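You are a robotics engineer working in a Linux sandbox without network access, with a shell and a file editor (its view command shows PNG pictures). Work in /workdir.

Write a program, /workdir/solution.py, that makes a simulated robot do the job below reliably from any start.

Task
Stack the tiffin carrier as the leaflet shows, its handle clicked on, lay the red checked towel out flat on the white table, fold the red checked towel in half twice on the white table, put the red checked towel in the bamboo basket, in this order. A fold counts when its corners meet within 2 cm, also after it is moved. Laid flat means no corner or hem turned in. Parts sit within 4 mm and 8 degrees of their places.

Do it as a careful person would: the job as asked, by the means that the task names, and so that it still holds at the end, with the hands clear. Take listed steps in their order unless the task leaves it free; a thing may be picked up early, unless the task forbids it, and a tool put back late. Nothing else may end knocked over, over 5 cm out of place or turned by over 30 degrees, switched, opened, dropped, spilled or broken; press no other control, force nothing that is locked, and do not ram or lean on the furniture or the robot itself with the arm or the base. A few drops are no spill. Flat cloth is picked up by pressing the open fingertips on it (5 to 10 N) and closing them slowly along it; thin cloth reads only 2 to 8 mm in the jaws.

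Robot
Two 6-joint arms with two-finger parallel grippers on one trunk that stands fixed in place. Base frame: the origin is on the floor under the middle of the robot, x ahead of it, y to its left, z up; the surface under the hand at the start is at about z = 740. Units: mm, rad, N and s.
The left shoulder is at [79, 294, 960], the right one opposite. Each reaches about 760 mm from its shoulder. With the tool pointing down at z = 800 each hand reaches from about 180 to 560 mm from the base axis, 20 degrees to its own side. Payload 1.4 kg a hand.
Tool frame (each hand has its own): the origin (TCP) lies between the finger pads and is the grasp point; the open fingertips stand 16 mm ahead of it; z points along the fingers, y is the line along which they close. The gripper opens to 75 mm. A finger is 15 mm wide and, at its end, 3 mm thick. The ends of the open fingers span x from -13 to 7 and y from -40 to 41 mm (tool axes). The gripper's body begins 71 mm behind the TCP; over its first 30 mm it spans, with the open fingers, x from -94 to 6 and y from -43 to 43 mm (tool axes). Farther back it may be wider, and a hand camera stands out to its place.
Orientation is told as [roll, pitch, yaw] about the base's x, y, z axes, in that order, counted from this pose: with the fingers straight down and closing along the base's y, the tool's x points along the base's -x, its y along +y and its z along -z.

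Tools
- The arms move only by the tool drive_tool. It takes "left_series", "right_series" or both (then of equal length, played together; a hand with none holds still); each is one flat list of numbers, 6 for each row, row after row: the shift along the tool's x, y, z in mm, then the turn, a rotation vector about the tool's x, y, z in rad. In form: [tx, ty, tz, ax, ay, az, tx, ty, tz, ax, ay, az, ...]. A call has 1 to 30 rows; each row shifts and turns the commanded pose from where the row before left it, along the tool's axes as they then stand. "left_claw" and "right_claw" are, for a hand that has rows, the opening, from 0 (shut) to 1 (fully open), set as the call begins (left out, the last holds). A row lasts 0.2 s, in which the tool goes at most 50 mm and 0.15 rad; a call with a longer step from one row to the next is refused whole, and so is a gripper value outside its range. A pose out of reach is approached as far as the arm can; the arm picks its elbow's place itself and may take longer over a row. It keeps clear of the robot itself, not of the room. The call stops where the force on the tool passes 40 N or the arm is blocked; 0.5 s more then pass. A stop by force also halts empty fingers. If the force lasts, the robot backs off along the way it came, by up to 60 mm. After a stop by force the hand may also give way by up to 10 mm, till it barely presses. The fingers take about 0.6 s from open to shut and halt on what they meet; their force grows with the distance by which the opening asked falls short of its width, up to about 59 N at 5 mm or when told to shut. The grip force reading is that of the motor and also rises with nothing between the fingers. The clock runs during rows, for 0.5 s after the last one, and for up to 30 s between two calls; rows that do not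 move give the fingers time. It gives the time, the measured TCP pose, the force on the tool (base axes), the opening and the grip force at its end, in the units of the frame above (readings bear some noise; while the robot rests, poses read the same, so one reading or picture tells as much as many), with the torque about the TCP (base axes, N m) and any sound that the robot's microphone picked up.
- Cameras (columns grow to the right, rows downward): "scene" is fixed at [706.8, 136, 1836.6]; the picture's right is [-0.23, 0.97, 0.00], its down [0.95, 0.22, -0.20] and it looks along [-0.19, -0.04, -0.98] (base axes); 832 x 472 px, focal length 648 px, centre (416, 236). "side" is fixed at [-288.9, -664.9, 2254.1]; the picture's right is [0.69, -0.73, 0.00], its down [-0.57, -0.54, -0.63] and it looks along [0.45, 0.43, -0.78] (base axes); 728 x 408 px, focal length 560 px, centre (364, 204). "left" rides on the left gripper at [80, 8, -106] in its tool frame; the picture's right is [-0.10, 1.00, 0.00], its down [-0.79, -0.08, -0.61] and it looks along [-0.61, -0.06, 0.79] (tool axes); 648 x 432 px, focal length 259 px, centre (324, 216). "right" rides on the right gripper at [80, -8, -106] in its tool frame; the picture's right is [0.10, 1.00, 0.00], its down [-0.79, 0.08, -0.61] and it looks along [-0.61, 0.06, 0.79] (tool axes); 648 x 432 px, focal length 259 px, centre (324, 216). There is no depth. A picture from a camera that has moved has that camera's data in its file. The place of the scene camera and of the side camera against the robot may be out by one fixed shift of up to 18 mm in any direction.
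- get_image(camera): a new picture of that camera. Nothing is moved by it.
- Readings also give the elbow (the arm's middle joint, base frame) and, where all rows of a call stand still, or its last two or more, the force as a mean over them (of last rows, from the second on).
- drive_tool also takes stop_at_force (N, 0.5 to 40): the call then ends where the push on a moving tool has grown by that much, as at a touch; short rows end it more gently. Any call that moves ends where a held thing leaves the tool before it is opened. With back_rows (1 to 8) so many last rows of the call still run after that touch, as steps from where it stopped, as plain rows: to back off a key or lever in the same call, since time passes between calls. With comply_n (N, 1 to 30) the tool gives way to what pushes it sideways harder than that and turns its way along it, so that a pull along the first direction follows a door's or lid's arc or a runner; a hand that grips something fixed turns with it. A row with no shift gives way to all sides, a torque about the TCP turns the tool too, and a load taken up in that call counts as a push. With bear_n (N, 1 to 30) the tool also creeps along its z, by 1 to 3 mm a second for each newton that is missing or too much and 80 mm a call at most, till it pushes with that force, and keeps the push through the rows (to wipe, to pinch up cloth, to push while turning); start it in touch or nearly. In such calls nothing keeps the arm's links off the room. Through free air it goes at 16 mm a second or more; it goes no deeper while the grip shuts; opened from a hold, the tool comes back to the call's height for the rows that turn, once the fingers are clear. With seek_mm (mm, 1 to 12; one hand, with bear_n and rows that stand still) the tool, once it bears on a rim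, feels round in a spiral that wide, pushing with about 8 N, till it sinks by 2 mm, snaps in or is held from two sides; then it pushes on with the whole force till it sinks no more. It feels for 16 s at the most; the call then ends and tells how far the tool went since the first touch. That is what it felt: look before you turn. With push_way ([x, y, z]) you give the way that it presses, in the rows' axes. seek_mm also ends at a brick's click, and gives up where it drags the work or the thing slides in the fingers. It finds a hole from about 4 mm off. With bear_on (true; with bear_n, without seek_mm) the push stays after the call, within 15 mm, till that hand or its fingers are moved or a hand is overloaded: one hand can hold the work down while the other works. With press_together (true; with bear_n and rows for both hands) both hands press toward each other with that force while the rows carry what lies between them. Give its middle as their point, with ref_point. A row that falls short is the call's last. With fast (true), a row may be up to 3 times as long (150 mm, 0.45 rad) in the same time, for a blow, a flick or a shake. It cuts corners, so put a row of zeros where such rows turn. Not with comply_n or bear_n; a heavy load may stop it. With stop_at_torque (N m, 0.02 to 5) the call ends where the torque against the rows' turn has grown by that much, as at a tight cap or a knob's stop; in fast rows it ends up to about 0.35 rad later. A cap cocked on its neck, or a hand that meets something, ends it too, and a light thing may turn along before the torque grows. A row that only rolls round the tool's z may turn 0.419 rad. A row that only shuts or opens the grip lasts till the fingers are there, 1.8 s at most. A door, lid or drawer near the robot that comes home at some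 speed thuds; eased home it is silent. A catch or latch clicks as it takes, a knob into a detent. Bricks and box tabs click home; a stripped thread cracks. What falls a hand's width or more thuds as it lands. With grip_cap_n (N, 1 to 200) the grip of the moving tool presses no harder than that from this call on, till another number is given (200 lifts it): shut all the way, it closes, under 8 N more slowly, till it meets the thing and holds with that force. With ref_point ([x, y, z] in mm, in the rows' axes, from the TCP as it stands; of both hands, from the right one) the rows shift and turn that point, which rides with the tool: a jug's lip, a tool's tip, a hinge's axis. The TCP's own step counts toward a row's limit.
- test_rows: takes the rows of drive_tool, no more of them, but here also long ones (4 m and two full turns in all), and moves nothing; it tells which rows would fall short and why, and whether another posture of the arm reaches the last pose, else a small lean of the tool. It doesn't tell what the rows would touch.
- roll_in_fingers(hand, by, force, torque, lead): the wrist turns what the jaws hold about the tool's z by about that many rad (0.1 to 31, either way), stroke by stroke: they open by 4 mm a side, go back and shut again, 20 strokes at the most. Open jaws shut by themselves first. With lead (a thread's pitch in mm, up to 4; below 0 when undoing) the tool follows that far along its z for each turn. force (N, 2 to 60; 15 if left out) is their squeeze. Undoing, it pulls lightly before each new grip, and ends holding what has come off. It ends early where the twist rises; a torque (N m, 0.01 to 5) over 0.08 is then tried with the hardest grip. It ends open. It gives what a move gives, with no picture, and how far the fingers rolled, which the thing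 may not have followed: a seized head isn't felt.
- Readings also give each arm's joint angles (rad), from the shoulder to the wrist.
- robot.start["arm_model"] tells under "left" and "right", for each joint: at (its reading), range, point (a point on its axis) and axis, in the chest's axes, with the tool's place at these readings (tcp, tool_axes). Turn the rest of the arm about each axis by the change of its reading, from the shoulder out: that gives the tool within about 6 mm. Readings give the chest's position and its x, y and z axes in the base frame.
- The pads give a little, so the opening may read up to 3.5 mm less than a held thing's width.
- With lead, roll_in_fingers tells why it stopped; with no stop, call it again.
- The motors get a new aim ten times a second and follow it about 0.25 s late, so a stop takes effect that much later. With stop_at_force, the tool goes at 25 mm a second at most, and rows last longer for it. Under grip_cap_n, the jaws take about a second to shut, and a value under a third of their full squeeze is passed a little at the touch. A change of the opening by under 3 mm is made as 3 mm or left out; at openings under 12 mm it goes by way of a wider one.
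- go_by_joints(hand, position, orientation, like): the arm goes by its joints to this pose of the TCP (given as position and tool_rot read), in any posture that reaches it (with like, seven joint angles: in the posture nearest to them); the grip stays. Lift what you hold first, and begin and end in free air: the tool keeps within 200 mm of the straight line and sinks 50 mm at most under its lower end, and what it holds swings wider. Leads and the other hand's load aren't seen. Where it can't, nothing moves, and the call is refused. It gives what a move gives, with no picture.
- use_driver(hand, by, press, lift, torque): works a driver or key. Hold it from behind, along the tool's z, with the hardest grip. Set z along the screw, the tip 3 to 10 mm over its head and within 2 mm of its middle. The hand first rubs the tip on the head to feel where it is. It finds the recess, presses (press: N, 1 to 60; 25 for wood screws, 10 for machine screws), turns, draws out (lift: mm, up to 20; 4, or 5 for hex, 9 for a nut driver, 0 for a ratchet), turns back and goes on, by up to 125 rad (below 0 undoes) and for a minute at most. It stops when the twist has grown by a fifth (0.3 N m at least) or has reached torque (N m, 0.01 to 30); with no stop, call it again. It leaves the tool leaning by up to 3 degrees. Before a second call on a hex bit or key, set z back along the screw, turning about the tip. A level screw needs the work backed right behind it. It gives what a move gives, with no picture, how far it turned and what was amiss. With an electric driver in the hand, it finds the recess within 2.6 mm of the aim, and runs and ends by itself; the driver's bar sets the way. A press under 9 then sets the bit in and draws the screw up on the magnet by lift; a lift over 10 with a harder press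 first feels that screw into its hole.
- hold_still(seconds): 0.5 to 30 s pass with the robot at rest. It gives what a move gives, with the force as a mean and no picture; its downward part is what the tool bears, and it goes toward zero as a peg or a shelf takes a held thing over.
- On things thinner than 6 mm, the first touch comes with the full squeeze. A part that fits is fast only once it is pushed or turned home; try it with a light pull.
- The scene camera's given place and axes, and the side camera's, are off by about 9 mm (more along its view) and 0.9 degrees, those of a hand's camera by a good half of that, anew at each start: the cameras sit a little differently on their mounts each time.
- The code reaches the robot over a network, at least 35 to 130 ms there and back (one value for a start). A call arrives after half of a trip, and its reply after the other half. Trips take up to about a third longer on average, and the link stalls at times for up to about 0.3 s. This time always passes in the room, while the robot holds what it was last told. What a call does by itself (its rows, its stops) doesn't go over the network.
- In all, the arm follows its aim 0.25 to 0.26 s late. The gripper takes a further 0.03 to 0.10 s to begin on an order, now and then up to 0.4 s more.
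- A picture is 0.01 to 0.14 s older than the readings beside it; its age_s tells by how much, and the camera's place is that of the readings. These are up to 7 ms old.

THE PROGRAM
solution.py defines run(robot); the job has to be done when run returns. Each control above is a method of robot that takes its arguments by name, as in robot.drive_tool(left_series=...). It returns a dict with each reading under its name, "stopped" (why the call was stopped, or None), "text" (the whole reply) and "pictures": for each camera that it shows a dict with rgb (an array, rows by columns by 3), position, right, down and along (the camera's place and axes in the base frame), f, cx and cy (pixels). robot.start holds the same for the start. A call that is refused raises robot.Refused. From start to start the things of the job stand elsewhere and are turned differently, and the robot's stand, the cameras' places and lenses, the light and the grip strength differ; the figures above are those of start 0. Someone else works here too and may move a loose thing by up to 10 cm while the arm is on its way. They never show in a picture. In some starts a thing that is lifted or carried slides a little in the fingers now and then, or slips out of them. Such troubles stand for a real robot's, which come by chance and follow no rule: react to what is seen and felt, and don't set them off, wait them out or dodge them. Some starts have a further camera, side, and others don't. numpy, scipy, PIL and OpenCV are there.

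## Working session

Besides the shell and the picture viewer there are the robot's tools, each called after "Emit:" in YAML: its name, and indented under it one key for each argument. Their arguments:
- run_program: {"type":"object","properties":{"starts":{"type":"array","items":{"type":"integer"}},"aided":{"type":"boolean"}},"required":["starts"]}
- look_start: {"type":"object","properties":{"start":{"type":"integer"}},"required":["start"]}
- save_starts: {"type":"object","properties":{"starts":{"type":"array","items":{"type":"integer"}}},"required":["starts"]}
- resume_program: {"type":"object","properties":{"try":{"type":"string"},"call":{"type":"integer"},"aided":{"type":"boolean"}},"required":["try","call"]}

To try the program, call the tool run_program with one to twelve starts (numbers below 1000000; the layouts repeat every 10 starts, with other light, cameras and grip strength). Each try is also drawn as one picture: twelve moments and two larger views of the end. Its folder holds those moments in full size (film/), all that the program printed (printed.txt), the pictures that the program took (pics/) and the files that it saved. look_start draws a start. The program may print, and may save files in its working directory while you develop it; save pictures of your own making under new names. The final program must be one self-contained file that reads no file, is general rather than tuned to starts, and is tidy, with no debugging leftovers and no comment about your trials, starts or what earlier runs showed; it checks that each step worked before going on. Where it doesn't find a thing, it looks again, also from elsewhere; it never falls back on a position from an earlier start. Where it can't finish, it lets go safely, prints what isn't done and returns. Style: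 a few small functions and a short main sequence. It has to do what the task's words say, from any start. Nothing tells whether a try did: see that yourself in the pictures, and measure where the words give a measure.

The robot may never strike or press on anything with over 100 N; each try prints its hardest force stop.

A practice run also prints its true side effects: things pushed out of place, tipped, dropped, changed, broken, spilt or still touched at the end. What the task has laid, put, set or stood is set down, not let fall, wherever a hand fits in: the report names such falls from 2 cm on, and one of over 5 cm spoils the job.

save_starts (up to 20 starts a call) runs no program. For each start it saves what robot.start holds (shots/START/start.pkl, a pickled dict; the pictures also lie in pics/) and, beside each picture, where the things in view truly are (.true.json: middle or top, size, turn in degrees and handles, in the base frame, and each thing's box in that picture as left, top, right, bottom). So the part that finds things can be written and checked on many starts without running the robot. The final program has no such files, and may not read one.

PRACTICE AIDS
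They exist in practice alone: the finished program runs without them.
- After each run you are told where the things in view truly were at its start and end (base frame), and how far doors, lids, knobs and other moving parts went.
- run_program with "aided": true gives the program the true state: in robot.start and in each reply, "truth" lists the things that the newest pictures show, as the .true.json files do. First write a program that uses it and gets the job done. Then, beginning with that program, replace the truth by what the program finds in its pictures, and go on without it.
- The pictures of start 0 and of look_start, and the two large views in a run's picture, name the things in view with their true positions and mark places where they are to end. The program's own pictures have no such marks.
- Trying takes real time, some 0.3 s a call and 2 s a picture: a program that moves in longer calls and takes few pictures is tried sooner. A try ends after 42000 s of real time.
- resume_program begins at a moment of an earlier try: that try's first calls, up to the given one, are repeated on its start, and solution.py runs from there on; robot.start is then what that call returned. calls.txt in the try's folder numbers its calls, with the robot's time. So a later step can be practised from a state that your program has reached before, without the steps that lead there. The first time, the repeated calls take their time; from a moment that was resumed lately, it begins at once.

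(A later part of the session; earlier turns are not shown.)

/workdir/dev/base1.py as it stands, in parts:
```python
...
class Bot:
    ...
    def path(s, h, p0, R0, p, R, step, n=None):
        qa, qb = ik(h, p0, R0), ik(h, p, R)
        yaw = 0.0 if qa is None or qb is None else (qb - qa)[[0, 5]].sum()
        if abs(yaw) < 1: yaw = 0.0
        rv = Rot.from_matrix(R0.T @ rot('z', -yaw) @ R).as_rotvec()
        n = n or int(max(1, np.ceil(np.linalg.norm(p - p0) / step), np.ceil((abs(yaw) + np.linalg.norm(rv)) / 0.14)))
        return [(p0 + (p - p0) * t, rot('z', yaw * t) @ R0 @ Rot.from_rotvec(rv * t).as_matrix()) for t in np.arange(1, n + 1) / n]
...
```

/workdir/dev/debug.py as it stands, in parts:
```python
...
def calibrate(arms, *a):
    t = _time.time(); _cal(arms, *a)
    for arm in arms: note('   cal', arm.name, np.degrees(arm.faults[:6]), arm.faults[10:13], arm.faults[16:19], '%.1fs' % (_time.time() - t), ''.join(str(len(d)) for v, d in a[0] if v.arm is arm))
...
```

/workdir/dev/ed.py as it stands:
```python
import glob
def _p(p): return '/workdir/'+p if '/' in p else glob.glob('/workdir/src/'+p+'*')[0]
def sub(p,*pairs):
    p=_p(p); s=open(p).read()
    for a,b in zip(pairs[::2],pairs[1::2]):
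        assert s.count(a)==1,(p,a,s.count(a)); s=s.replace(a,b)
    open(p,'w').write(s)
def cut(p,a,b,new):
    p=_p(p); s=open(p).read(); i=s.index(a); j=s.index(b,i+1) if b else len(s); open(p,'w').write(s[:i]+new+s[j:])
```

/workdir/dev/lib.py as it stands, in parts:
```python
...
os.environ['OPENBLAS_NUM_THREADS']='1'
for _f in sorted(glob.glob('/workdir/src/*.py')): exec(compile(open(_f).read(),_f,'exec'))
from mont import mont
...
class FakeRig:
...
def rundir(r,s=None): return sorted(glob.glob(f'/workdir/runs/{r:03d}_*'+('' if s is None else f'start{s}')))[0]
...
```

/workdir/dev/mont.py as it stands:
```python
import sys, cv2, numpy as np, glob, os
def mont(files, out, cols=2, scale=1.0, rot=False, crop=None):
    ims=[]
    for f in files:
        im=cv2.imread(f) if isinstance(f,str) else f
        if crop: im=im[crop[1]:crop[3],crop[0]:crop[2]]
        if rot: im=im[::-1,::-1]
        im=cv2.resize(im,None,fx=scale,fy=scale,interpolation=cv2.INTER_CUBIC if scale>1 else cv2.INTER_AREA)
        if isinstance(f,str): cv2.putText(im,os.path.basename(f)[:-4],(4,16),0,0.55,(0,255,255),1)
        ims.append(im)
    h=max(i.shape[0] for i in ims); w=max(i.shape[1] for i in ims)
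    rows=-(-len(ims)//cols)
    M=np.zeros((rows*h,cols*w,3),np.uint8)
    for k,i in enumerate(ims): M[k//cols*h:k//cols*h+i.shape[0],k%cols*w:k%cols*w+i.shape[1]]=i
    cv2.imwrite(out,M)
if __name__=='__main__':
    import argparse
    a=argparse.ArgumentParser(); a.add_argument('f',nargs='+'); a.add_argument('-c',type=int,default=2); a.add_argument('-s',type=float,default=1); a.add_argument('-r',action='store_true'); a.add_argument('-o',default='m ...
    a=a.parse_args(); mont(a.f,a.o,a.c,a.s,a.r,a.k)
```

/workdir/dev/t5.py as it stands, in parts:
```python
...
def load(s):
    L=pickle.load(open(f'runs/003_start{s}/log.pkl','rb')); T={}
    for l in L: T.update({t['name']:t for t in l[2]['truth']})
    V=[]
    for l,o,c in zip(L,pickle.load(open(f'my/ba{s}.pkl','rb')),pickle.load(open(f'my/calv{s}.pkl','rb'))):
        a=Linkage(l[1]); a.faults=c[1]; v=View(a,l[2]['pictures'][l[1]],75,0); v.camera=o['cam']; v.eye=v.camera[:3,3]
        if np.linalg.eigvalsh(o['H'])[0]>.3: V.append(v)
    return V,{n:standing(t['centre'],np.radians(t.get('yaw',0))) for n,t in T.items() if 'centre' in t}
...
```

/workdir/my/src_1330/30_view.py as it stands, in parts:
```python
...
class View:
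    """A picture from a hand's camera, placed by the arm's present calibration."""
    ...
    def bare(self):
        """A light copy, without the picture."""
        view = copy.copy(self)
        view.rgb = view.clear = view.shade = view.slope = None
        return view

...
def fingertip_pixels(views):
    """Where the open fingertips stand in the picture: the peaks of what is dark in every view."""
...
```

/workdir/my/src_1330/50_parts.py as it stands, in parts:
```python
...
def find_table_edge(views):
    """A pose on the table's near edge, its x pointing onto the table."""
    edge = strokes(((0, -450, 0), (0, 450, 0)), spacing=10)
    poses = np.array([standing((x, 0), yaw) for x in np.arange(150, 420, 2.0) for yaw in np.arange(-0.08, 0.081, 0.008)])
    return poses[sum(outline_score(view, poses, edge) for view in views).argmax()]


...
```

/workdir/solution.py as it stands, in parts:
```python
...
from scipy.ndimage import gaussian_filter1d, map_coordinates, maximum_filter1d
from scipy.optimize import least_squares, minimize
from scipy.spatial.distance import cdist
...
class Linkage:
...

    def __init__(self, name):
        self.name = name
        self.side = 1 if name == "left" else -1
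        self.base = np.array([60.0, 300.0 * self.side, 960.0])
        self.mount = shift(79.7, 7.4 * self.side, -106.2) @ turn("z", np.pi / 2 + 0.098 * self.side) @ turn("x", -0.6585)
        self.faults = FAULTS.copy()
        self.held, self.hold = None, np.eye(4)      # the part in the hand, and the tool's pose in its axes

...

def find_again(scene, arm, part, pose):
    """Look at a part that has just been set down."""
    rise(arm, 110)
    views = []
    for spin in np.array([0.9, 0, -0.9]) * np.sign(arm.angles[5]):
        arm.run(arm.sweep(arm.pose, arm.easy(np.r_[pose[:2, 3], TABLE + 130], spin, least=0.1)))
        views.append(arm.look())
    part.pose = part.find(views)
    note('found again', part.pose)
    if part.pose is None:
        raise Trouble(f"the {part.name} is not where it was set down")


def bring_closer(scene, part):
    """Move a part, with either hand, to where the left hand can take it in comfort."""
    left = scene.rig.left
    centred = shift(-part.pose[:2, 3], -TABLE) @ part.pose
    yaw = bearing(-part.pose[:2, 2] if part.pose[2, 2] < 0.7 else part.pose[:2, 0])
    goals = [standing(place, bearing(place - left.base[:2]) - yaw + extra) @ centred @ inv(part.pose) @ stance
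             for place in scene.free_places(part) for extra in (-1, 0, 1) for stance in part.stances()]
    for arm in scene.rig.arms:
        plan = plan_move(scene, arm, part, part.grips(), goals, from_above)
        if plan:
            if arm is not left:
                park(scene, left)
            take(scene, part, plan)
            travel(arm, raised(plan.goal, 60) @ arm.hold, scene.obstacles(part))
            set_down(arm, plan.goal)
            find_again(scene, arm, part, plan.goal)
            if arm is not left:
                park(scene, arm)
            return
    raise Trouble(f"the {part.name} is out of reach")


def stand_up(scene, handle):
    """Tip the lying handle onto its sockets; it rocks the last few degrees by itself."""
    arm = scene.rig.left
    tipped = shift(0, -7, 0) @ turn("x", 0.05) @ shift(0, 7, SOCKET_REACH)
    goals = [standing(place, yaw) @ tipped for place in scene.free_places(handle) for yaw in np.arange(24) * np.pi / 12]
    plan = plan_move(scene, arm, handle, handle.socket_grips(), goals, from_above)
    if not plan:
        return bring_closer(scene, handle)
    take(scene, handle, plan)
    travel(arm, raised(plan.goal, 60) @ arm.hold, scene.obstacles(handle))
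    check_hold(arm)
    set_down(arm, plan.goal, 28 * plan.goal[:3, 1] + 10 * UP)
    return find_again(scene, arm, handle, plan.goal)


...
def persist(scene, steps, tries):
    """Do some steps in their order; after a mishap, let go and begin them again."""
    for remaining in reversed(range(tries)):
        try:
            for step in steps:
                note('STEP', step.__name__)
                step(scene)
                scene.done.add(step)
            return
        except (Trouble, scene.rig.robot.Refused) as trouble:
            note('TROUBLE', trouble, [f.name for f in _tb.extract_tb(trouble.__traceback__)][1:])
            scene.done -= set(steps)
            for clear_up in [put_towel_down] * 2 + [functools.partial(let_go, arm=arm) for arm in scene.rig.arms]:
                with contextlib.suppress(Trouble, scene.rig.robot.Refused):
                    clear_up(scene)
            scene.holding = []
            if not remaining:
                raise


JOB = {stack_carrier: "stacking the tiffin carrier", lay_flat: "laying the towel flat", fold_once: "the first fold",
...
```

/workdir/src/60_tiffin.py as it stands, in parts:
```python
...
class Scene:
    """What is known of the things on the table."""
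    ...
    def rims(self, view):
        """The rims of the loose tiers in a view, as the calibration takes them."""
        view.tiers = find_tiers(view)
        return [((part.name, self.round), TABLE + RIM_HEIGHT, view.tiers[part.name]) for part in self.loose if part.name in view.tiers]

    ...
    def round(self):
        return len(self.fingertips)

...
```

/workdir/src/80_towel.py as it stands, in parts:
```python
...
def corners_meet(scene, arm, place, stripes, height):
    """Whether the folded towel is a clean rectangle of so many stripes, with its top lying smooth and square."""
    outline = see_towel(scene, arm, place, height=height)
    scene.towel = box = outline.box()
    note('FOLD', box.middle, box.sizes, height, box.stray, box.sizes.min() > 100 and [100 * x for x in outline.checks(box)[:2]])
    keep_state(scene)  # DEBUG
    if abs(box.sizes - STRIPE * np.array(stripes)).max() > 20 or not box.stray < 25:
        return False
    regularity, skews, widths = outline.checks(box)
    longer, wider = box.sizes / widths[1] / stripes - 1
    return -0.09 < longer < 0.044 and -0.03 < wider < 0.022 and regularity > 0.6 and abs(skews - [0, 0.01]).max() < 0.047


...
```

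```bash
cd /workdir/dev; cat > e.py <<'EOF'
from ed import *
sub('80_towel', "-0.03 < wider < 0.022", "-0.03 < wider < 0.02")
sub('90_main', '''            if not remaining:
                raise
''', '''            if not remaining:
                raise
            print(f"Beginning again: {trouble}.")
''')
EOF
python3 e.py
cat > final.py <<'EOF'
import glob,re,ast
s=''.join(open(f).read() for f in sorted(glob.glob('/workdir/src/*.py')))
s=''.join(l for l in s.splitlines(True) if not re.match(r'\s*note\(',l) and '# DEBUG' not in l)
s=re.sub(r'\n+(# -{20,})',r'\n\n\n\1',s).rstrip()+'\n'
t=ast.parse(s); open('/workdir/solution.py','w').write(s)
print(len(s.splitlines()),'lines; longest',max(map(len,s.splitlines())))
names=[n.id for n in ast.walk(t) if isinstance(n,ast.Name) and isinstance(n.ctx,ast.Load)]+[n.attr for n in ast.walk(t) if isinstance(n,ast.Attribute) and isinstance(n.ctx,ast.Load)]
for n in ast.walk(t):
    if isinstance(n,(ast.FunctionDef,ast.ClassDef)) and n.name not in names and n.name not in('run','__init__'): print('unused def',n.name)
    if isinstance(n,(ast.Import,ast.ImportFrom)):
        for a in n.names:
            if (a.asname or a.name) not in names: print('unused import',a.name)
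    if isinstance(n,ast.Attribute) and isinstance(n.ctx,ast.Store) and n.attr not in names: print('unused attr',n.attr)
    if isinstance(n,ast.FunctionDef):
        loads={m.id for m in ast.walk(n) if isinstance(m,ast.Name) and isinstance(m.ctx,ast.Load)}
        for x in {m.id for m in ast.walk(n) if isinstance(m,ast.Name) and isinstance(m.ctx,ast.Store)}|{a.arg for a in n.args.args}:
            if x not in loads and x not in('_','self'): print('unused var',n.name,x)
for n in t.body:
    if isinstance(n,ast.Assign):
        for m in ast.walk(n):
            if isinstance(m,ast.Name) and isinstance(m.ctx,ast.Store) and m.id not in names: print('unused const',m.id)
print(re.findall(r'note|keep_state|_tb|DEBUG|truth',s))
EOF
python3 final.py; cd ..; cp -r src my/src_2010; du -sh runs/* | sort -h | tail -5; du -sh runs/082_start120/*; du -sh my shots
```

```text
2142 lines; longest 145
unused import minimize
unused var find_again scene
[]
281M	runs/082_start131
293M	runs/082_start123
306M	runs/071_start102
309M	runs/082_start125
322M	runs/071_start101
32K	runs/082_start120/calls.txt
3.2M	runs/082_start120/film
1.5M	runs/082_start120/film.png
164K	runs/082_start120/log.txt
131M	runs/082_start120/pics
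4.0K	runs/082_start120/printed.txt
108K	runs/082_start120/solution.py
4.0K	runs/082_start120/state1118.pkl
4.0K	runs/082_start120/state1182.pkl
4.0K	runs/082_start120/state273.pkl
4.0K	runs/082_start120/state608.pkl
4.0K	runs/082_start120/state721.pkl
4.0K	runs/082_start120/state783.pkl
4.0K	runs/082_start120/state986.pkl
127M	runs/082_start120/v
14M	my
108M	shots
```

```bash
cd /workdir/dev; cat > e.py <<'EOF'
from ed import *
sub('10_geo', "import least_squares, minimize", "import least_squares")
sub('60_tiffin', "def find_again(scene, arm, part, pose)", "def find_again(arm, part, pose)", "find_again(scene, arm, part, plan.goal)", "find_again(arm, part, plan.goal)",
"find_again(scene, arm, handle, plan.goal)", "find_again(arm, handle, plan.goal)")
EOF
python3 e.py; python3 final.py
cat > prune.py <<'EOF'
import glob,os,shutil,re
for d in sorted(glob.glob('/workdir/runs/*_start*')):
    r=int(d.split('/')[-1][:3])
    if r<=11 or r>82: continue
    shutil.rmtree(d+'/pics',ignore_errors=True); shutil.rmtree(d+'/film',ignore_errors=True)
    if not os.path.exists(d+'/log.txt') or r==82: continue
    keep=set(); on=False
    for l in open(d+'/log.txt'):
        if l.startswith('STEP'): on=l.split()[1] in('fold_once','fold_again','put_in_basket')
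        if on and l.startswith('   look'): keep.add(int(l.split()[1]))
    for f in glob.glob(d+'/v/*.pkl'):
        if int(os.path.basename(f)[:-4]) not in keep: os.remove(f)
EOF
python3 prune.py; du -sh ../runs; df -h /workdir | tail -1; cd ..; python3 -c "import solution"; rm -rf __pycache__; rm -rf my/src_2010; cp -r src my/src_2010; cp solution.py my/solution_083.py
```

```text
2142 lines; longest 145
[]
3.1G	../runs
/dev/vda        252G  4.8G   77G   6% /
```

Emit:
run_program:
  starts: [160,161,162,163,164,165,166,167,168,169,170,173]

```text
start 160: the program ran to its end; ended at 1420 s after 979 calls; force stops 0; side effects: none; picture: runs/083_start160/film.png
truly, at the start (base frame, mm): tiffin frame middle [387.0, 261.0, 831.0], turned 100.0 degrees; rice tier middle [437.0, -59.0, 766.0], turned -166.0 degrees; rendang tier middle [420.0, 98.0, 766.0], turned 180.0 degrees; green bean tier middle [529.0, 249.0, 766.0], turned -93.0 degrees; tiffin lid middle [610.0, -94.0, 753.0], turned -92.0 degrees; tiffin handle middle [571.0, 60.0, 749.0], turned -96.0 degrees; red checked towel middle [499.0, -306.0, 760.0], its own corners [[603.0, -285.0, 746.0], [523.0, -346.0, 741.0], [386.0, -354.0, 741.0], [516.0, -252.0, 784.0]], 20% lying open; towel basket top [535.0, 496.0, 744.0], turned -93.0 degrees; bamboo basket middle [535.0, 496.0, 757.0], turned -93.0 degrees
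truly, at the end (base frame, mm): tiffin frame middle [385.0, 261.0, 831.0], turned 99.0 degrees; rice tier middle [385.0, 262.0, 770.0], turned 98.0 degrees; rendang tier middle [385.0, 262.0, 816.0], turned -81.0 degrees; green bean tier middle [384.0, 262.0, 862.0], turned -81.0 degrees; tiffin lid middle [383.0, 260.0, 895.0], turned -9.0 degrees; tiffin handle middle [385.0, 261.0, 923.0], turned 99.0 degrees; red checked towel middle [528.0, 493.0, 748.0], its own corners [[445.0, 413.0, 747.0], [453.0, 413.0, 751.0], [457.0, 408.0, 745.0], [449.0, 411.0, 746.0]], 26% lying open; white table top [737.0, 240.0, 740.0], turned -90.0 degrees; towel basket top [535.0, 496.0, 744.0], turned -93.0 degrees; bamboo basket middle [535.0, 496.0, 757.0], turned -93.0 degrees
Beginning again: stopped in row 9 (left hand): the held thing left the tool; the commanded pose is now the measured one.
Beginning again: a move is out of reach.
Beginning again: the right hand is blocked.

start 161: the program ran to its end; ended at 1723 s after 1118 calls; force stops 0; side effects: none; picture: runs/083_start161/film.png
truly, at the start (base frame, mm): tiffin frame middle [420.0, 300.0, 831.0], turned -90.0 degrees; rice tier middle [429.0, -43.0, 766.0], turned -1.0 degrees; rendang tier middle [434.0, 124.0, 766.0], turned 140.0 degrees; green bean tier middle [560.0, 300.0, 766.0], turned -90.0 degrees; tiffin lid middle [602.0, -73.0, 753.0], turned -126.0 degrees; tiffin handle middle [563.0, 105.0, 749.0], turned -87.0 degrees; red checked towel middle [536.0, -263.0, 761.0], its own corners [[626.0, -210.0, 749.0], [569.0, -285.0, 741.0], [440.0, -346.0, 741.0], [552.0, -217.0, 772.0]], 20% lying open; white table top [737.0, 290.0, 740.0], turned -90.0 degrees;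 towel basket top [497.0, 543.0, 744.0], turned -96.0 degrees; bamboo basket middle [497.0, 543.0, 757.0], turned -96.0 degrees
truly, at the end (base frame, mm): tiffin frame middle [420.0, 301.0, 831.0], turned -89.0 degrees; rice tier middle [421.0, 301.0, 770.0], turned -89.0 degrees; rendang tier middle [419.0, 302.0, 816.0], turned -89.0 degrees; green bean tier middle [420.0, 302.0, 862.0], turned -89.0 degrees; tiffin lid middle [420.0, 303.0, 895.0], turned -120.0 degrees; tiffin handle middle [420.0, 301.0, 923.0], turned -89.0 degrees; red checked towel middle [484.0, 533.0, 748.0], its own corners [[393.0, 461.0, 746.0], [399.0, 461.0, 751.0], [405.0, 457.0, 745.0], [396.0, 461.0, 745.0]], 26% lying open; white table top [737.0, 290.0, 740.0], turned -90.0 degrees; towel basket top [497.0, 543.0, 744.0], turned -96.0 degrees; bamboo basket middle [497.0, 543.0, 757.0], turned -96.0 degrees
Beginning again: stopped in row 5 (left hand): the held thing left the tool; the commanded pose is now the measured one.
Beginning again: stopped in row 12 (left hand): the held thing left the tool; the commanded pose is now the measured one.
Beginning again: the handle has not clicked on.
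Beginning again: the handle has not clicked on.

start 162: the program ran to its end; ended at 3820 s after 2578 calls; force stops 0; side effects: none; picture: runs/083_start162/film.png
truly, at the start (base frame, mm): tiffin frame middle [428.0, 251.0, 831.0], turned -90.0 degrees; rice tier middle [435.0, -61.0, 766.0], turned -174.0 degrees; rendang tier middle [440.0, 104.0, 766.0], turned 178.0 degrees; green bean tier middle [560.0, 250.0, 766.0], turned -90.0 degrees; tiffin lid middle [587.0, -80.0, 753.0], turned -93.0 degrees; tiffin handle middle [580.0, 66.0, 749.0], turned -93.0 degrees; red checked towel middle [529.0, -257.0, 761.0], its own corners [[620.0, -216.0, 749.0], [563.0, -285.0, 741.0], [431.0, -335.0, 741.0], [567.0, -179.0, 741.0]], 20% lying open; white table top [737.0, 240.0, 740.0], turned -90.0 degrees; towel basket top [486.0, 472.0, 744.0], turned -81.0 degrees; bamboo basket middle [486.0, 472.0, 757.0], turned -81.0 degrees
truly, at the end (base frame, mm): tiffin frame middle [429.0, 251.0, 831.0], turned -89.0 degrees; rice tier middle [429.0, 250.0, 770.0], turned 90.0 degrees; rendang tier middle [430.0, 252.0, 816.0], turned -89.0 degrees; green bean tier middle [430.0, 251.0, 862.0], turned -89.0 degrees; tiffin lid middle [433.0, 251.0, 895.0], turned -89.0 degrees; tiffin handle middle [429.0, 251.0, 923.0], turned 91.0 degrees; red checked towel middle [484.0, 463.0, 748.0], its own corners [[421.0, 365.0, 746.0], [428.0, 372.0, 759.0], [430.0, 365.0, 745.0], [421.0, 369.0, 745.0]], 26% lying open; white table top [737.0, 240.0, 740.0], turned -90.0 degrees; towel basket top [486.0, 472.0, 744.0], turned -81.0 degrees; bamboo basket middle [486.0, 472.0, 757.0], turned -81.0 degrees
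Beginning again: no corner of the towel is in sight.
Beginning again: the corners of the second fold do not meet.
Beginning again: the fingers do not catch both layers of the towel.
Beginning again: the towel is out of the left hand's reach.
Beginning again: the corners of the second fold do not meet.

start 163: the program ran to its end; ended at 2908 s after 1939 calls; force stops 0; side effects: none; picture: runs/083_start163/film.png
truly, at the start (base frame, mm): tiffin frame middle [406.0, 300.0, 831.0], turned -87.0 degrees; rice tier middle [465.0, -51.0, 766.0], turned -87.0 degrees; rendang tier middle [434.0, 122.0, 766.0], turned 172.0 degrees; green bean tier middle [560.0, 300.0, 766.0], turned -90.0 degrees; tiffin lid middle [612.0, -50.0, 753.0], turned -156.0 degrees; tiffin handle middle [560.0, 119.0, 749.0], turned -102.0 degrees; red checked towel middle [473.0, -262.0, 759.0], its own corners [[576.0, -227.0, 747.0], [503.0, -283.0, 741.0], [353.0, -303.0, 741.0], [509.0, -189.0, 752.0]], 23% lying open; white table top [737.0, 290.0, 740.0], turned -90.0 degrees; towel basket top [479.0, 548.0, 744.0], turned -77.0 degrees; bamboo basket middle [479.0, 548.0, 757.0], turned -77.0 degrees
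truly, at the end (base frame, mm): tiffin frame middle [405.0, 300.0, 831.0], turned -87.0 degrees; rice tier middle [405.0, 301.0, 770.0], turned 93.0 degrees; rendang tier middle [404.0, 300.0, 816.0], turned -87.0 degrees; green bean tier middle [404.0, 301.0, 862.0], turned 93.0 degrees; tiffin lid middle [403.0, 302.0, 895.0], turned -152.0 degrees; tiffin handle middle [405.0, 300.0, 923.0], turned -87.0 degrees; red checked towel middle [470.0, 537.0, 748.0], its own corners [[409.0, 440.0, 749.0], [412.0, 444.0, 752.0], [421.0, 437.0, 745.0], [409.0, 444.0, 745.0]], 26% lying open; white table top [737.0, 290.0, 740.0], turned -90.0 degrees; towel basket top [479.0, 548.0, 744.0], turned -77.0 degrees; bamboo basket middle [479.0, 548.0, 757.0], turned -77.0 degrees
Beginning again: a hand has not got to its place.
Beginning again: the corners of the first fold do not meet.
Beginning again: the corners of the first fold do not meet.
Beginning again: the corners of the first fold do not meet.

start 164: the program ran to its end; ended at 902 s after 638 calls; force stops 0; side effects: none; picture: runs/083_start164/film.png
truly, at the start (base frame, mm): tiffin frame middle [370.0, 300.0, 831.0], turned -90.0 degrees; rice tier middle [385.0, -10.0, 766.0], turned 180.0 degrees; rendang tier middle [397.0, 132.0, 766.0], turned 3.0 degrees; green bean tier middle [536.0, 322.0, 766.0], turned 177.0 degrees; tiffin lid middle [546.0, -29.0, 753.0], turned 178.0 degrees; tiffin handle middle [515.0, 167.0, 749.0], turned -86.0 degrees; red checked towel middle [442.0, -256.0, 762.0], its own corners [[532.0, -211.0, 754.0], [478.0, -286.0, 741.0], [331.0, -328.0, 741.0], [457.0, -193.0, 746.0]], 20% lying open; white table top [687.0, 290.0, 740.0],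 turned -90.0 degrees; towel basket top [441.0, 542.0, 744.0], turned -107.0 degrees; bamboo basket middle [441.0, 542.0, 757.0], turned -107.0 degrees
truly, at the end (base frame, mm): tiffin frame middle [365.0, 299.0, 831.0], turned -85.0 degrees; rice tier middle [366.0, 299.0, 770.0], turned 94.0 degrees; rendang tier middle [366.0, 299.0, 816.0], turned 94.0 degrees; green bean tier middle [365.0, 300.0, 862.0], turned 96.0 degrees; tiffin lid middle [364.0, 300.0, 895.0], turned 150.0 degrees; tiffin handle middle [365.0, 299.0, 923.0], turned -85.0 degrees; red checked towel middle [427.0, 532.0, 748.0], its own corners [[331.0, 471.0, 750.0], [328.0, 479.0, 749.0], [328.0, 474.0, 745.0], [334.0, 470.0, 745.0]], 26% lying open; white table top [687.0, 290.0, 740.0], turned -90.0 degrees; towel basket top [441.0, 542.0, 744.0], turned -107.0 degrees; bamboo basket middle [441.0, 542.0, 757.0], turned -107.0 degrees

start 165: the program ran to its end; ended at 8926 s after 5620 calls; force stops 0; side effects: none; picture: runs/083_start165/film.png
truly, at the start (base frame, mm): tiffin frame middle [416.0, 352.0, 831.0], turned -90.0 degrees; rice tier middle [466.0, 29.0, 766.0], turned 1.0 degrees; rendang tier middle [439.0, 195.0, 766.0], turned 175.0 degrees; green bean tier middle [569.0, 353.0, 766.0], turned -97.0 degrees; tiffin lid middle [642.0, 22.0, 753.0], turned 119.0 degrees; tiffin handle middle [580.0, 185.0, 749.0], turned -99.0 degrees; red checked towel middle [466.0, -245.0, 760.0], its own corners [[522.0, -164.0, 751.0], [500.0, -269.0, 741.0], [382.0, -347.0, 741.0], [472.0, -179.0, 741.0]], 20% lying open; white table top [737.0, 340.0, 740.0], turned -90.0 degrees; towel basket top [479.0, 593.0, 744.0], turned -92.0 degrees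; bamboo basket middle [479.0, 593.0, 757.0], turned -92.0 degrees
truly, at the end (base frame, mm): tiffin frame middle [414.0, 352.0, 831.0], turned -91.0 degrees; rice tier middle [413.0, 353.0, 770.0], turned -91.0 degrees; rendang tier middle [413.0, 353.0, 816.0], turned -91.0 degrees; green bean tier middle [414.0, 353.0, 862.0], turned -91.0 degrees; tiffin lid middle [416.0, 354.0, 895.0], turned 122.0 degrees; tiffin handle middle [414.0, 352.0, 923.0], turned 89.0 degrees; red checked towel middle [397.0, 52.0, 745.0], its own corners [[319.0, -33.0, 745.0], [313.0, -30.0, 747.0], [307.0, -12.0, 741.0], [323.0, -16.0, 741.0]], 26% lying open; white table top [737.0, 340.0, 740.0], turned -90.0 degrees; towel basket top [479.0, 593.0, 744.0], turned -92.0 degrees
Beginning again: stopped in row 4 (left hand): the held thing left the tool; the commanded pose is now the measured one.
Beginning again: the corners of the second fold do not meet.
Beginning again: the towel is not held by its middle.
Beginning again: the towel is out of the right hand's reach.
Beginning again: the corners of the second fold do not meet.
Beginning again: the corners of the first fold do not meet.
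Beginning again: the corners of the first fold do not meet.
Beginning again: the corners of the second fold do not meet.
Beginning again: the corners of the second fold do not meet.
Beginning again: the corners of the second fold do not meet.
Beginning again: the corners of the second fold do not meet.
Beginning again: the towel is not held by its middle.
Beginning again: a hand has not got to its place.
Beginning again: the towel's corners have come apart.
Beginning again: the corners of the second fold do not meet.
Beginning again: a hand has not got to its place.
Stopped: the corners of the second fold do not meet. Not done: laying the towel flat, the first fold, the second fold, putting the towel in the basket

start 166: the program ran to its end; ended at 1953 s after 1365 calls; force stops 0; side effects: none; picture: runs/083_start166/film.png
truly, at the start (base frame, mm): tiffin frame middle [326.0, 352.0, 831.0], turned -95.0 degrees; rice tier middle [339.0, 7.0, 766.0], turned -149.0 degrees; rendang tier middle [348.0, 190.0, 766.0], turned -176.0 degrees; green bean tier middle [486.0, 340.0, 766.0], turned 1.0 degrees; tiffin lid middle [500.0, 25.0, 753.0], turned -90.0 degrees; tiffin handle middle [475.0, 195.0, 749.0], turned -85.0 degrees; red checked towel middle [387.0, -244.0, 758.0], its own corners [[505.0, -234.0, 748.0], [433.0, -285.0, 741.0], [258.0, -280.0, 741.0], [367.0, -119.0, 741.0]], 27% lying open; white table top [637.0, 340.0, 740.0], turned -90.0 degrees; towel basket top [391.0, 596.0, 744.0], turned -109.0 degrees; bamboo basket middle [391.0, 596.0, 757.0], turned -109.0 degrees
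truly, at the end (base frame, mm): tiffin frame middle [326.0, 353.0, 831.0], turned -96.0 degrees; rice tier middle [325.0, 353.0, 770.0], turned -96.0 degrees; rendang tier middle [325.0, 354.0, 816.0], turned -96.0 degrees; green bean tier middle [324.0, 354.0, 862.0], turned 84.0 degrees; tiffin lid middle [327.0, 354.0, 895.0], turned -98.0 degrees; tiffin handle middle [326.0, 353.0, 923.0], turned 85.0 degrees; red checked towel middle [381.0, 587.0, 748.0], its own corners [[277.0, 536.0, 749.0], [280.0, 537.0, 745.0], [288.0, 526.0, 745.0], [284.0, 532.0, 750.0]], 26% lying open; white table top [637.0, 340.0, 740.0], turned -90.0 degrees; towel basket top [391.0, 596.0, 744.0], turned -109.0 degrees; bamboo basket middle [391.0, 596.0, 757.0], turned -109.0 degrees
Beginning again: a hand has not got to its place.
Beginning again: the corners of the second fold do not meet.
Beginning again: the towel's corners have come apart.
Beginning again: the towel has slipped out.

start 167: the program ran to its end; ended at 1507 s after 996 calls; force stops 0; side effects: none; picture: runs/083_start167/film.png
truly, at the start (base frame, mm): tiffin frame middle [398.0, 264.0, 831.0], turned 178.0 degrees; rice tier middle [411.0, -41.0, 766.0], turned -170.0 degrees; rendang tier middle [420.0, 107.0, 766.0], turned -171.0 degrees; green bean tier middle [573.0, 303.0, 766.0], turned -81.0 degrees; tiffin lid middle [587.0, -45.0, 753.0], turned -84.0 degrees; tiffin handle middle [572.0, 103.0, 749.0], turned -108.0 degrees; red checked towel middle [567.0, -236.0, 762.0], its own corners [[655.0, -186.0, 747.0], [591.0, -258.0, 741.0], [456.0, -296.0, 741.0], [591.0, -181.0, 769.0]], 20% lying open; white table top [737.0, 290.0, 740.0], turned -90.0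 degrees; towel basket top [452.0, 534.0, 744.0], turned -92.0 degrees; bamboo basket middle [452.0, 534.0, 757.0], turned -92.0 degrees
truly, at the end (base frame, mm): tiffin frame middle [398.0, 263.0, 831.0], turned 179.0 degrees; rice tier middle [399.0, 263.0, 770.0], turned 178.0 degrees; rendang tier middle [398.0, 262.0, 816.0], turned 179.0 degrees; green bean tier middle [398.0, 263.0, 862.0], turned -2.0 degrees; tiffin lid middle [398.0, 262.0, 895.0], turned -50.0 degrees; tiffin handle middle [398.0, 263.0, 923.0], turned 178.0 degrees; red checked towel middle [447.0, 529.0, 748.0], its own corners [[366.0, 449.0, 748.0], [371.0, 449.0, 745.0], [366.0, 449.0, 754.0], [364.0, 453.0, 754.0]], 26% lying open; white table top [737.0, 290.0, 740.0], turned -90.0 degrees; towel basket top [456.0, 534.0, 744.0], turned -91.0 degrees; bamboo basket middle [456.0, 534.0, 757.0], turned -91.0 degrees

start 168: the program ran to its end; ended at 921 s after 638 calls; force stops 0; side effects: none; picture: runs/083_start168/film.png
truly, at the start (base frame, mm): tiffin frame middle [420.0, 350.0, 831.0], turned -90.0 degrees; rice tier middle [401.0, 11.0, 766.0], turned 113.0 degrees; rendang tier middle [413.0, 201.0, 766.0], turned 175.0 degrees; green bean tier middle [589.0, 351.0, 766.0], turned -97.0 degrees; tiffin lid middle [613.0, -6.0, 753.0], turned 4.0 degrees; tiffin handle middle [576.0, 161.0, 749.0], turned -82.0 degrees; red checked towel middle [498.0, -240.0, 765.0], its own corners [[575.0, -178.0, 751.0], [527.0, -248.0, 741.0], [424.0, -337.0, 741.0], [532.0, -185.0, 766.0]], 18% lying open; white table top [737.0, 340.0, 740.0], turned -90.0 degrees; towel basket top [479.0, 602.0, 744.0], turned -76.0 degrees; bamboo basket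 middle [479.0, 602.0, 757.0], turned -76.0 degrees
truly, at the end (base frame, mm): tiffin frame middle [421.0, 350.0, 831.0], turned -90.0 degrees; rice tier middle [422.0, 349.0, 770.0], turned -90.0 degrees; rendang tier middle [422.0, 350.0, 816.0], turned -90.0 degrees; green bean tier middle [421.0, 351.0, 862.0], turned 90.0 degrees; tiffin lid middle [423.0, 351.0, 895.0], turned -18.0 degrees; tiffin handle middle [421.0, 350.0, 923.0], turned 90.0 degrees; red checked towel middle [468.0, 603.0, 748.0], its own corners [[409.0, 505.0, 750.0], [404.0, 509.0, 749.0], [406.0, 507.0, 747.0], [411.0, 510.0, 745.0]], 26% lying open; white table top [737.0, 340.0, 740.0], turned -90.0 degrees; towel basket top [479.0, 602.0, 744.0], turned -76.0 degrees; bamboo basket middle [479.0, 602.0, 757.0], turned -76.0 degrees
Beginning again: the fingers did not close on the rice tier properly.

start 169: the program ran to its end; ended at 3302 s after 2162 calls; force stops 0; side effects: none; picture: runs/083_start169/film.png
truly, at the start (base frame, mm): tiffin frame middle [420.0, 250.0, 831.0], turned -90.0 degrees; rice tier middle [441.0, -83.0, 766.0], turned 21.0 degrees; rendang tier middle [404.0, 87.0, 766.0], turned 93.0 degrees; green bean tier middle [560.0, 250.0, 766.0], turned -90.0 degrees; tiffin lid middle [610.0, -94.0, 753.0], turned -95.0 degrees; tiffin handle middle [571.0, 71.0, 749.0], turned -92.0 degrees; red checked towel middle [569.0, -303.0, 762.0], its own corners [[670.0, -248.0, 750.0], [600.0, -325.0, 741.0], [478.0, -380.0, 741.0], [575.0, -252.0, 776.0]], 21% lying open; white table top [737.0, 240.0, 740.0], turned -90.0 degrees; towel basket top [465.0, 463.0, 744.0], turned -88.0 degrees; bamboo basket middle [465.0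, 463.0, 757.0], turned -88.0 degrees
truly, at the end (base frame, mm): tiffin frame middle [420.0, 249.0, 831.0], turned -92.0 degrees; rice tier middle [420.0, 250.0, 770.0], turned -93.0 degrees; rendang tier middle [420.0, 250.0, 816.0], turned -93.0 degrees; green bean tier middle [421.0, 250.0, 862.0], turned -92.0 degrees; tiffin lid middle [422.0, 250.0, 895.0], turned -102.0 degrees; tiffin handle middle [420.0, 249.0, 923.0], turned -92.0 degrees; red checked towel middle [462.0, 459.0, 749.0], its own corners [[383.0, 374.0, 745.0], [386.0, 413.0, 745.0], [383.0, 380.0, 754.0], [380.0, 379.0, 754.0]], 26% lying open; white table top [737.0, 240.0, 740.0], turned -90.0 degrees; towel basket top [466.0, 463.0, 744.0], turned -88.0 degrees; bamboo basket middle [466.0, 463.0, 757.0], turned -88.0 degrees
Beginning again: stopped in row 5 (left hand): the held thing left the tool; the commanded pose is now the measured one.
Beginning again: stopped in row 5 (left hand): the held thing left the tool; the commanded pose is now the measured one.
Beginning again: the towel is not where it was.
Beginning again: the corners of the second fold do not meet.
Beginning again: the fingers do not catch both layers of the towel.
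Beginning again: the towel is not held by its middle.

start 170: the program did not end by itself; ended at 17543 s after 11166 calls; force stops 0; side effects: serbet is still touched; picture: runs/083_start170/film.png
truly, at the start (base frame, mm): tiffin frame middle [387.0, 261.0, 831.0], turned 100.0 degrees; rice tier middle [437.0, -59.0, 766.0], turned -166.0 degrees; rendang tier middle [420.0, 98.0, 766.0], turned 180.0 degrees; green bean tier middle [529.0, 249.0, 766.0], turned -93.0 degrees; tiffin lid middle [610.0, -94.0, 753.0], turned -92.0 degrees; tiffin handle middle [571.0, 60.0, 749.0], turned -96.0 degrees; red checked towel middle [499.0, -306.0, 760.0], its own corners [[603.0, -285.0, 746.0], [523.0, -346.0, 741.0], [386.0, -354.0, 741.0], [516.0, -252.0, 784.0]], 20% lying open; white table top [737.0, 240.0, 740.0], turned -90.0 degrees; towel basket top [535.0, 496.0, 744.0], turned -93.0 degrees
truly, at the end (base frame, mm): tiffin frame middle [387.0, 261.0, 831.0], turned 99.0 degrees; rice tier middle [387.0, 262.0, 770.0], turned 99.0 degrees; rendang tier middle [387.0, 261.0, 816.0], turned -81.0 degrees; green bean tier middle [387.0, 260.0, 862.0], turned -80.0 degrees; tiffin lid middle [389.0, 260.0, 895.0], turned -25.0 degrees; tiffin handle middle [387.0, 261.0, 923.0], turned 99.0 degrees; red checked towel middle [529.0, -87.0, 745.0], its own corners [[619.0, 58.0, 744.0], [612.0, -192.0, 766.0], [380.0, -255.0, 745.0], [385.0, 70.0, 753.0]], 77% lying open; white table top [737.0, 240.0, 740.0], turned -90.0 degrees; towel basket top [536.0, 496.0, 744.0], turned -93.0 degrees; leaflet middle [805.0, 174.0, 873.0], turned -96.0 degrees; banana leaf bundle middle [1055.0, -210.0, 752.0], turned -89.0 degrees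; bamboo basket middle [536.0, 496.0, 757.0], turned -93.0 degrees; banana leaf bundle middle [1055.0, -210.0, 904.0], turned -91.0 degrees
Beginning again: stopped in row 5 (left hand): the held thing left the tool; the commanded pose is now the measured one.
Beginning again: the towel is not held by its middle.
Beginning again: the corners of the second fold do not meet.
Beginning again: the towel's corners have come apart.
Beginning again: the towel's corners have come apart.
Beginning again: the fingers do not catch both layers of the towel.
Beginning again: the towel is out of the left hand's reach.
Beginning again: a hand has not got to its place.
Beginning again: the towel does not lie flat.
Beginning again: the towel is out of the right hand's reach.
Beginning again: the towel does not lie flat.
Beginning again: a hand has not got to its place.
Beginning again: the towel does not lie flat.

start 173: the program ran to its end; ended at 6032 s after 4092 calls; force stops 1, the hardest at 40 N; side effects: none; picture: runs/083_start173/film.png
truly, at the start (base frame, mm): tiffin frame middle [406.0, 300.0, 831.0], turned -87.0 degrees; rice tier middle [465.0, -51.0, 766.0], turned -87.0 degrees; rendang tier middle [434.0, 122.0, 766.0], turned 172.0 degrees; green bean tier middle [560.0, 300.0, 766.0], turned -90.0 degrees; tiffin lid middle [612.0, -50.0, 753.0], turned -156.0 degrees; tiffin handle middle [560.0, 119.0, 749.0], turned -102.0 degrees; red checked towel middle [473.0, -262.0, 759.0], its own corners [[576.0, -227.0, 747.0], [503.0, -283.0, 741.0], [353.0, -303.0, 741.0], [509.0, -189.0, 752.0]], 23% lying open; white table top [737.0, 290.0, 740.0], turned -90.0 degrees; towel basket top [479.0, 548.0, 744.0], turned -77.0 degrees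; bamboo basket middle [479.0, 548.0, 757.0], turned -77.0 degrees
truly, at the end (base frame, mm): tiffin frame middle [405.0, 300.0, 831.0], turned -87.0 degrees; rice tier middle [404.0, 299.0, 770.0], turned 93.0 degrees; rendang tier middle [404.0, 299.0, 816.0], turned -87.0 degrees; green bean tier middle [404.0, 301.0, 862.0], turned 93.0 degrees; tiffin lid middle [404.0, 303.0, 895.0], turned -154.0 degrees; tiffin handle middle [405.0, 300.0, 923.0], turned -87.0 degrees; red checked towel middle [436.0, -45.0, 743.0], its own corners [[391.0, -224.0, 748.0], [353.0, -208.0, 741.0], [345.0, 126.0, 747.0], [352.0, 110.0, 741.0]], 53% lying open; white table top [737.0, 290.0, 740.0], turned -90.0 degrees; towel basket top [479.0, 548.0, 744.0], turned -77.0 degrees; bamboo basket middle [479.0, 548.0, 757.0], turned -77.0 degrees
Beginning again: the fingers do not catch both layers of the towel.
Beginning again: stopped in row 9 (right hand): the held thing left the tool; the commanded pose is now the measured one.
Beginning again: stopped in row 4 (right hand): the force on the tool passed its limit at 40 N (the readings are from after the stop); the commanded pose is now the measured one.
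Beginning again: the fingers do not catch the towel.
Beginning again: the fingers do not catch the towel.
Beginning again: the towel is out of the right hand's reach.
Beginning again: the towel is not where it was.
Beginning again: the towel is not where it was.
Beginning again: the fingers do not catch both layers of the towel.
Beginning again: the towel is not held by its middle.
Beginning again: the corners of the first fold do not meet.
Beginning again: a hand has not got to its place.
Beginning again: a hand has not got to its place.
Beginning again: stopped in row 4 (right hand): the held thing left the tool; the commanded pose is now the measured one.
Beginning again: the corners of the first fold do not meet.
Stopped: the corners of the first fold do not meet. Not done: laying the towel flat, the first fold, the second fold, putting the towel in the basket
```

```bash
cd /workdir; du -sh runs; du -sh runs/083*; ls runs/083_start169; ls runs/083_start169/pics | tail -5; tail -5 runs/083_start169/calls.txt; cat runs/083_start169/pics/$(ls runs/083_start169/pics | grep json | tail -1)
```

```text
5.3G	runs
84M	runs/083_start160
94M	runs/083_start161
161M	runs/083_start162
129M	runs/083_start163
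57M	runs/083_start164
349M	runs/083_start165
106M	runs/083_start166
79M	runs/083_start167
55M	runs/083_start168
155M	runs/083_start169
715M	runs/083_start170
233M	runs/083_start173
calls.txt
film
film.png
pics
printed.txt
solution.py
985_right.png
989_left.json
989_left.png
993_right.json
993_right.png
2158 3298.3 s get_image
2159 3300.0 s drive_tool
2160 3300.1 s get_image
2161 3301.6 s drive_tool
2162 3302.4 s drive_tool
{"position": [444.3, -271.6, 955.7], "right": [-0.2305, 0.9719, -0.0482], "down": [0.6356, 0.1879, 0.7488], "along": [0.7368, 0.142, -0.661], "f": 258.9, "cx": 324.0, "cy": 216.0, "age_s": 0.048}
```

```bash
cd /workdir/dev
cat > p83.py <<'EOF'
from lib import *
def pics(s,r=83):
    d=rundir(r,s); return sorted((int(os.path.basename(f).split('_')[0]),os.path.basename(f).split('_')[1][:-5]) for f in glob.glob(d+'/pics/*.json') if not os.path.basename(f).startswith('000'))
def meta(s,n,h,r=83): return json.load(open('%s/pics/%03d_%s.json'%(rundir(r,s),n,h)))
def raw(s,n,h,r=83): return cv2.imread('%s/pics/%03d_%s.png'%(rundir(r,s),n,h))
def pview(sc,s,n,h,op=0,r=83):
    P=meta(s,n,h,r); P['rgb']=raw(s,n,h,r)[...,::-1]; v=View(getattr(sc.rig,h),P,op,np.zeros(6)); v.n=n; return v
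def pscene(s,r=83):
    f='/workdir/my/sc%d_%d.pkl'%(r,s); sc=Scene(FakeRig())
    if not os.path.exists(f):
        V=[pview(sc,s,n,h,75,r) for n,h in pics(s,r)[:12]]
        sc.fingertips+=[(W[-1].bare(),fingertip_pixels(W)) for W in (V[:5],V[5:])]
        for _ in range(2): calibrate(sc.rig.arms,[(v,sc.rims(v)) for v in V],sc.fingertips)
        pickle.dump(([a.faults for a in sc.rig.arms],find_table_edge(V)),open(f,'wb'))
    F,sc.edge=pickle.load(open(f,'rb'))
    for a,x in zip(sc.rig.arms,F): a.faults=x
    return sc
def times(s,r=83): return {int(l.split()[0]):float(l.split()[1]) for l in open(rundir(r,s)+'/calls.txt') if l[0].isdigit()}
if __name__=='__main__':
    for s in sys.argv[1:]: sc=pscene(int(s)); print(s,sc.edge[0,3],[np.degrees(a.faults[:6]).round(1) for a in sc.rig.arms])
EOF
(python3 p83.py 160 161 162 163 164 165 > /tmp/a & python3 p83.py 166 167 168 169 170 173 > /tmp/b; wait; cat /tmp/a /tmp/b)
python3 - <<'EOF'
from p83 import *
T=times(164)
for n,h in pics(164)[-45:]: m=meta(164,n,h); print(n,h[0],T[n],np.round(m['position']).astype(int),end=' | ')
EOF
```

```text
160 322.0 [array([-0.6,  0. ,  0.4, -1.8,  1.4,  0.1]), array([ 0.6,  0.1, -0.1,  0.4, -2.2, -1.2])]
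161 320.0 [array([ 0.2, -0.3,  0.2, -1.8, -2.9,  0.8]), array([-0.3,  0.2, -0. ,  1.1,  2. , -2.9])]
162 318.0 [array([-0.5,  0.4,  0.3, -1.4,  0.8,  2.3]), array([ 0.3,  0.1,  0.1,  1.3,  0.4, -2.6])]
163 336.0 [array([-0.2,  0.1,  0.3, -1.7, -0. , -1. ]), array([ 0.5, -0. , -0.1, -6.6, -3. , -1.3])]
164 262.0 [array([-0. , -0.2,  0.5, -0.6, -1.3, -0.1]), array([-0.1,  0.3, -0. ,  3.1,  1.8,  2.2])]
165 304.0 [array([-0.2,  0.2,  0.4,  2.3, -0.9,  3.2]), array([ 0.1,  0.8, -0.1,  4.1, -0.3,  2.6])]
166 214.0 [array([-0.4,  0.1,  0.2,  2.3,  3.8, -0.6]), array([0.5, 0.2, 0.2, 0.5, 1.6, 3.8])]
167 316.0 [array([-0.2, -0. ,  0. , -0.4, -2.8,  4.6]), array([ 0.2,  0.1,  0.1,  1.6, -0.9,  1.1])]
168 312.0 [array([ 0. ,  0.7,  0.2,  3.6, -1.2, -2.1]), array([ 0.1,  0.1, -0.2, -0.5,  0.2, -0.7])]
169 326.0 [array([-0. ,  0. ,  0.3, -2. ,  0.3,  2.3]), array([-0.1,  0. , -0.1, -0.1,  0.5, -3.3])]
170 324.0 [array([-0.6,  0.2,  0.5, -2.3,  1.5,  0.6]), array([ 0.5, -0.1,  0.1,  0.4, -2.2, -1. ])]
173 338.0 [array([-0.1,  0.1,  0.6, -2. , -0. , -0.7]), array([ 0.4, -0.1, -0.1, -7. , -3.4, -1.2])]
445 l 620.3 [341 128 983] | 462 r 640.7 [ 337 -139 1060] | 464 r 644.1 [ 280 -142 1071] | 466 r 646.6 [ 378 -114 1042] | 468 r 649.6 [ 237 -199 1075] | 472 l 653.6 [414 149 964] | 476 r 657.4 [ 422 -205  968] | 490 r 677.2 [ 339 -140 1060] | 492 r 680.8 [ 374 -103 1037] | 494 r 682.9 [ 275 -144 1071] | 496 r 685.7 [415 -70 999] | 498 r 687.8 [ 252 -214 1074] | 503 l 692.2 [297 109 984] | 513 l 703.5 [298 111 986] | 515 l 705.5 [460 154 927] | 527 l 720.4 [463 155 928] | 532 r 727.0 [ 283 -190  977] | 542 r 746.2 [ 287 -189  979] | 544 r 749.9 [ 467 -210  939] | 562 r 777.8 [ 464 -211  942] | 564 r 780.0 [ 292 -186  975] | 566 r 782.0 [ 473 -213  943] | 568 r 784.2 [ 411 -202  977] | 577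 l 800.9 [296 112 986] | 579 l 804.5 [473 150 928] | 581 l 810.8 [402 130 966] | 599 r 827.1 [ 296  -96 1063] | 601 r 828.5 [ 272 -141 1072] | 603 r 831.8 [ 327  -36 1037] | 624 r 877.7 [263 -40 848] | 634 l 897.2 [ 283  110 1069] | 636 l 898.9 [ 252  156 1076] | 638 l 901.5 [ 320   82 1055] | Traceback (most recent call last):
  File "<stdin>", line 3, in <module>
KeyError: 650
```

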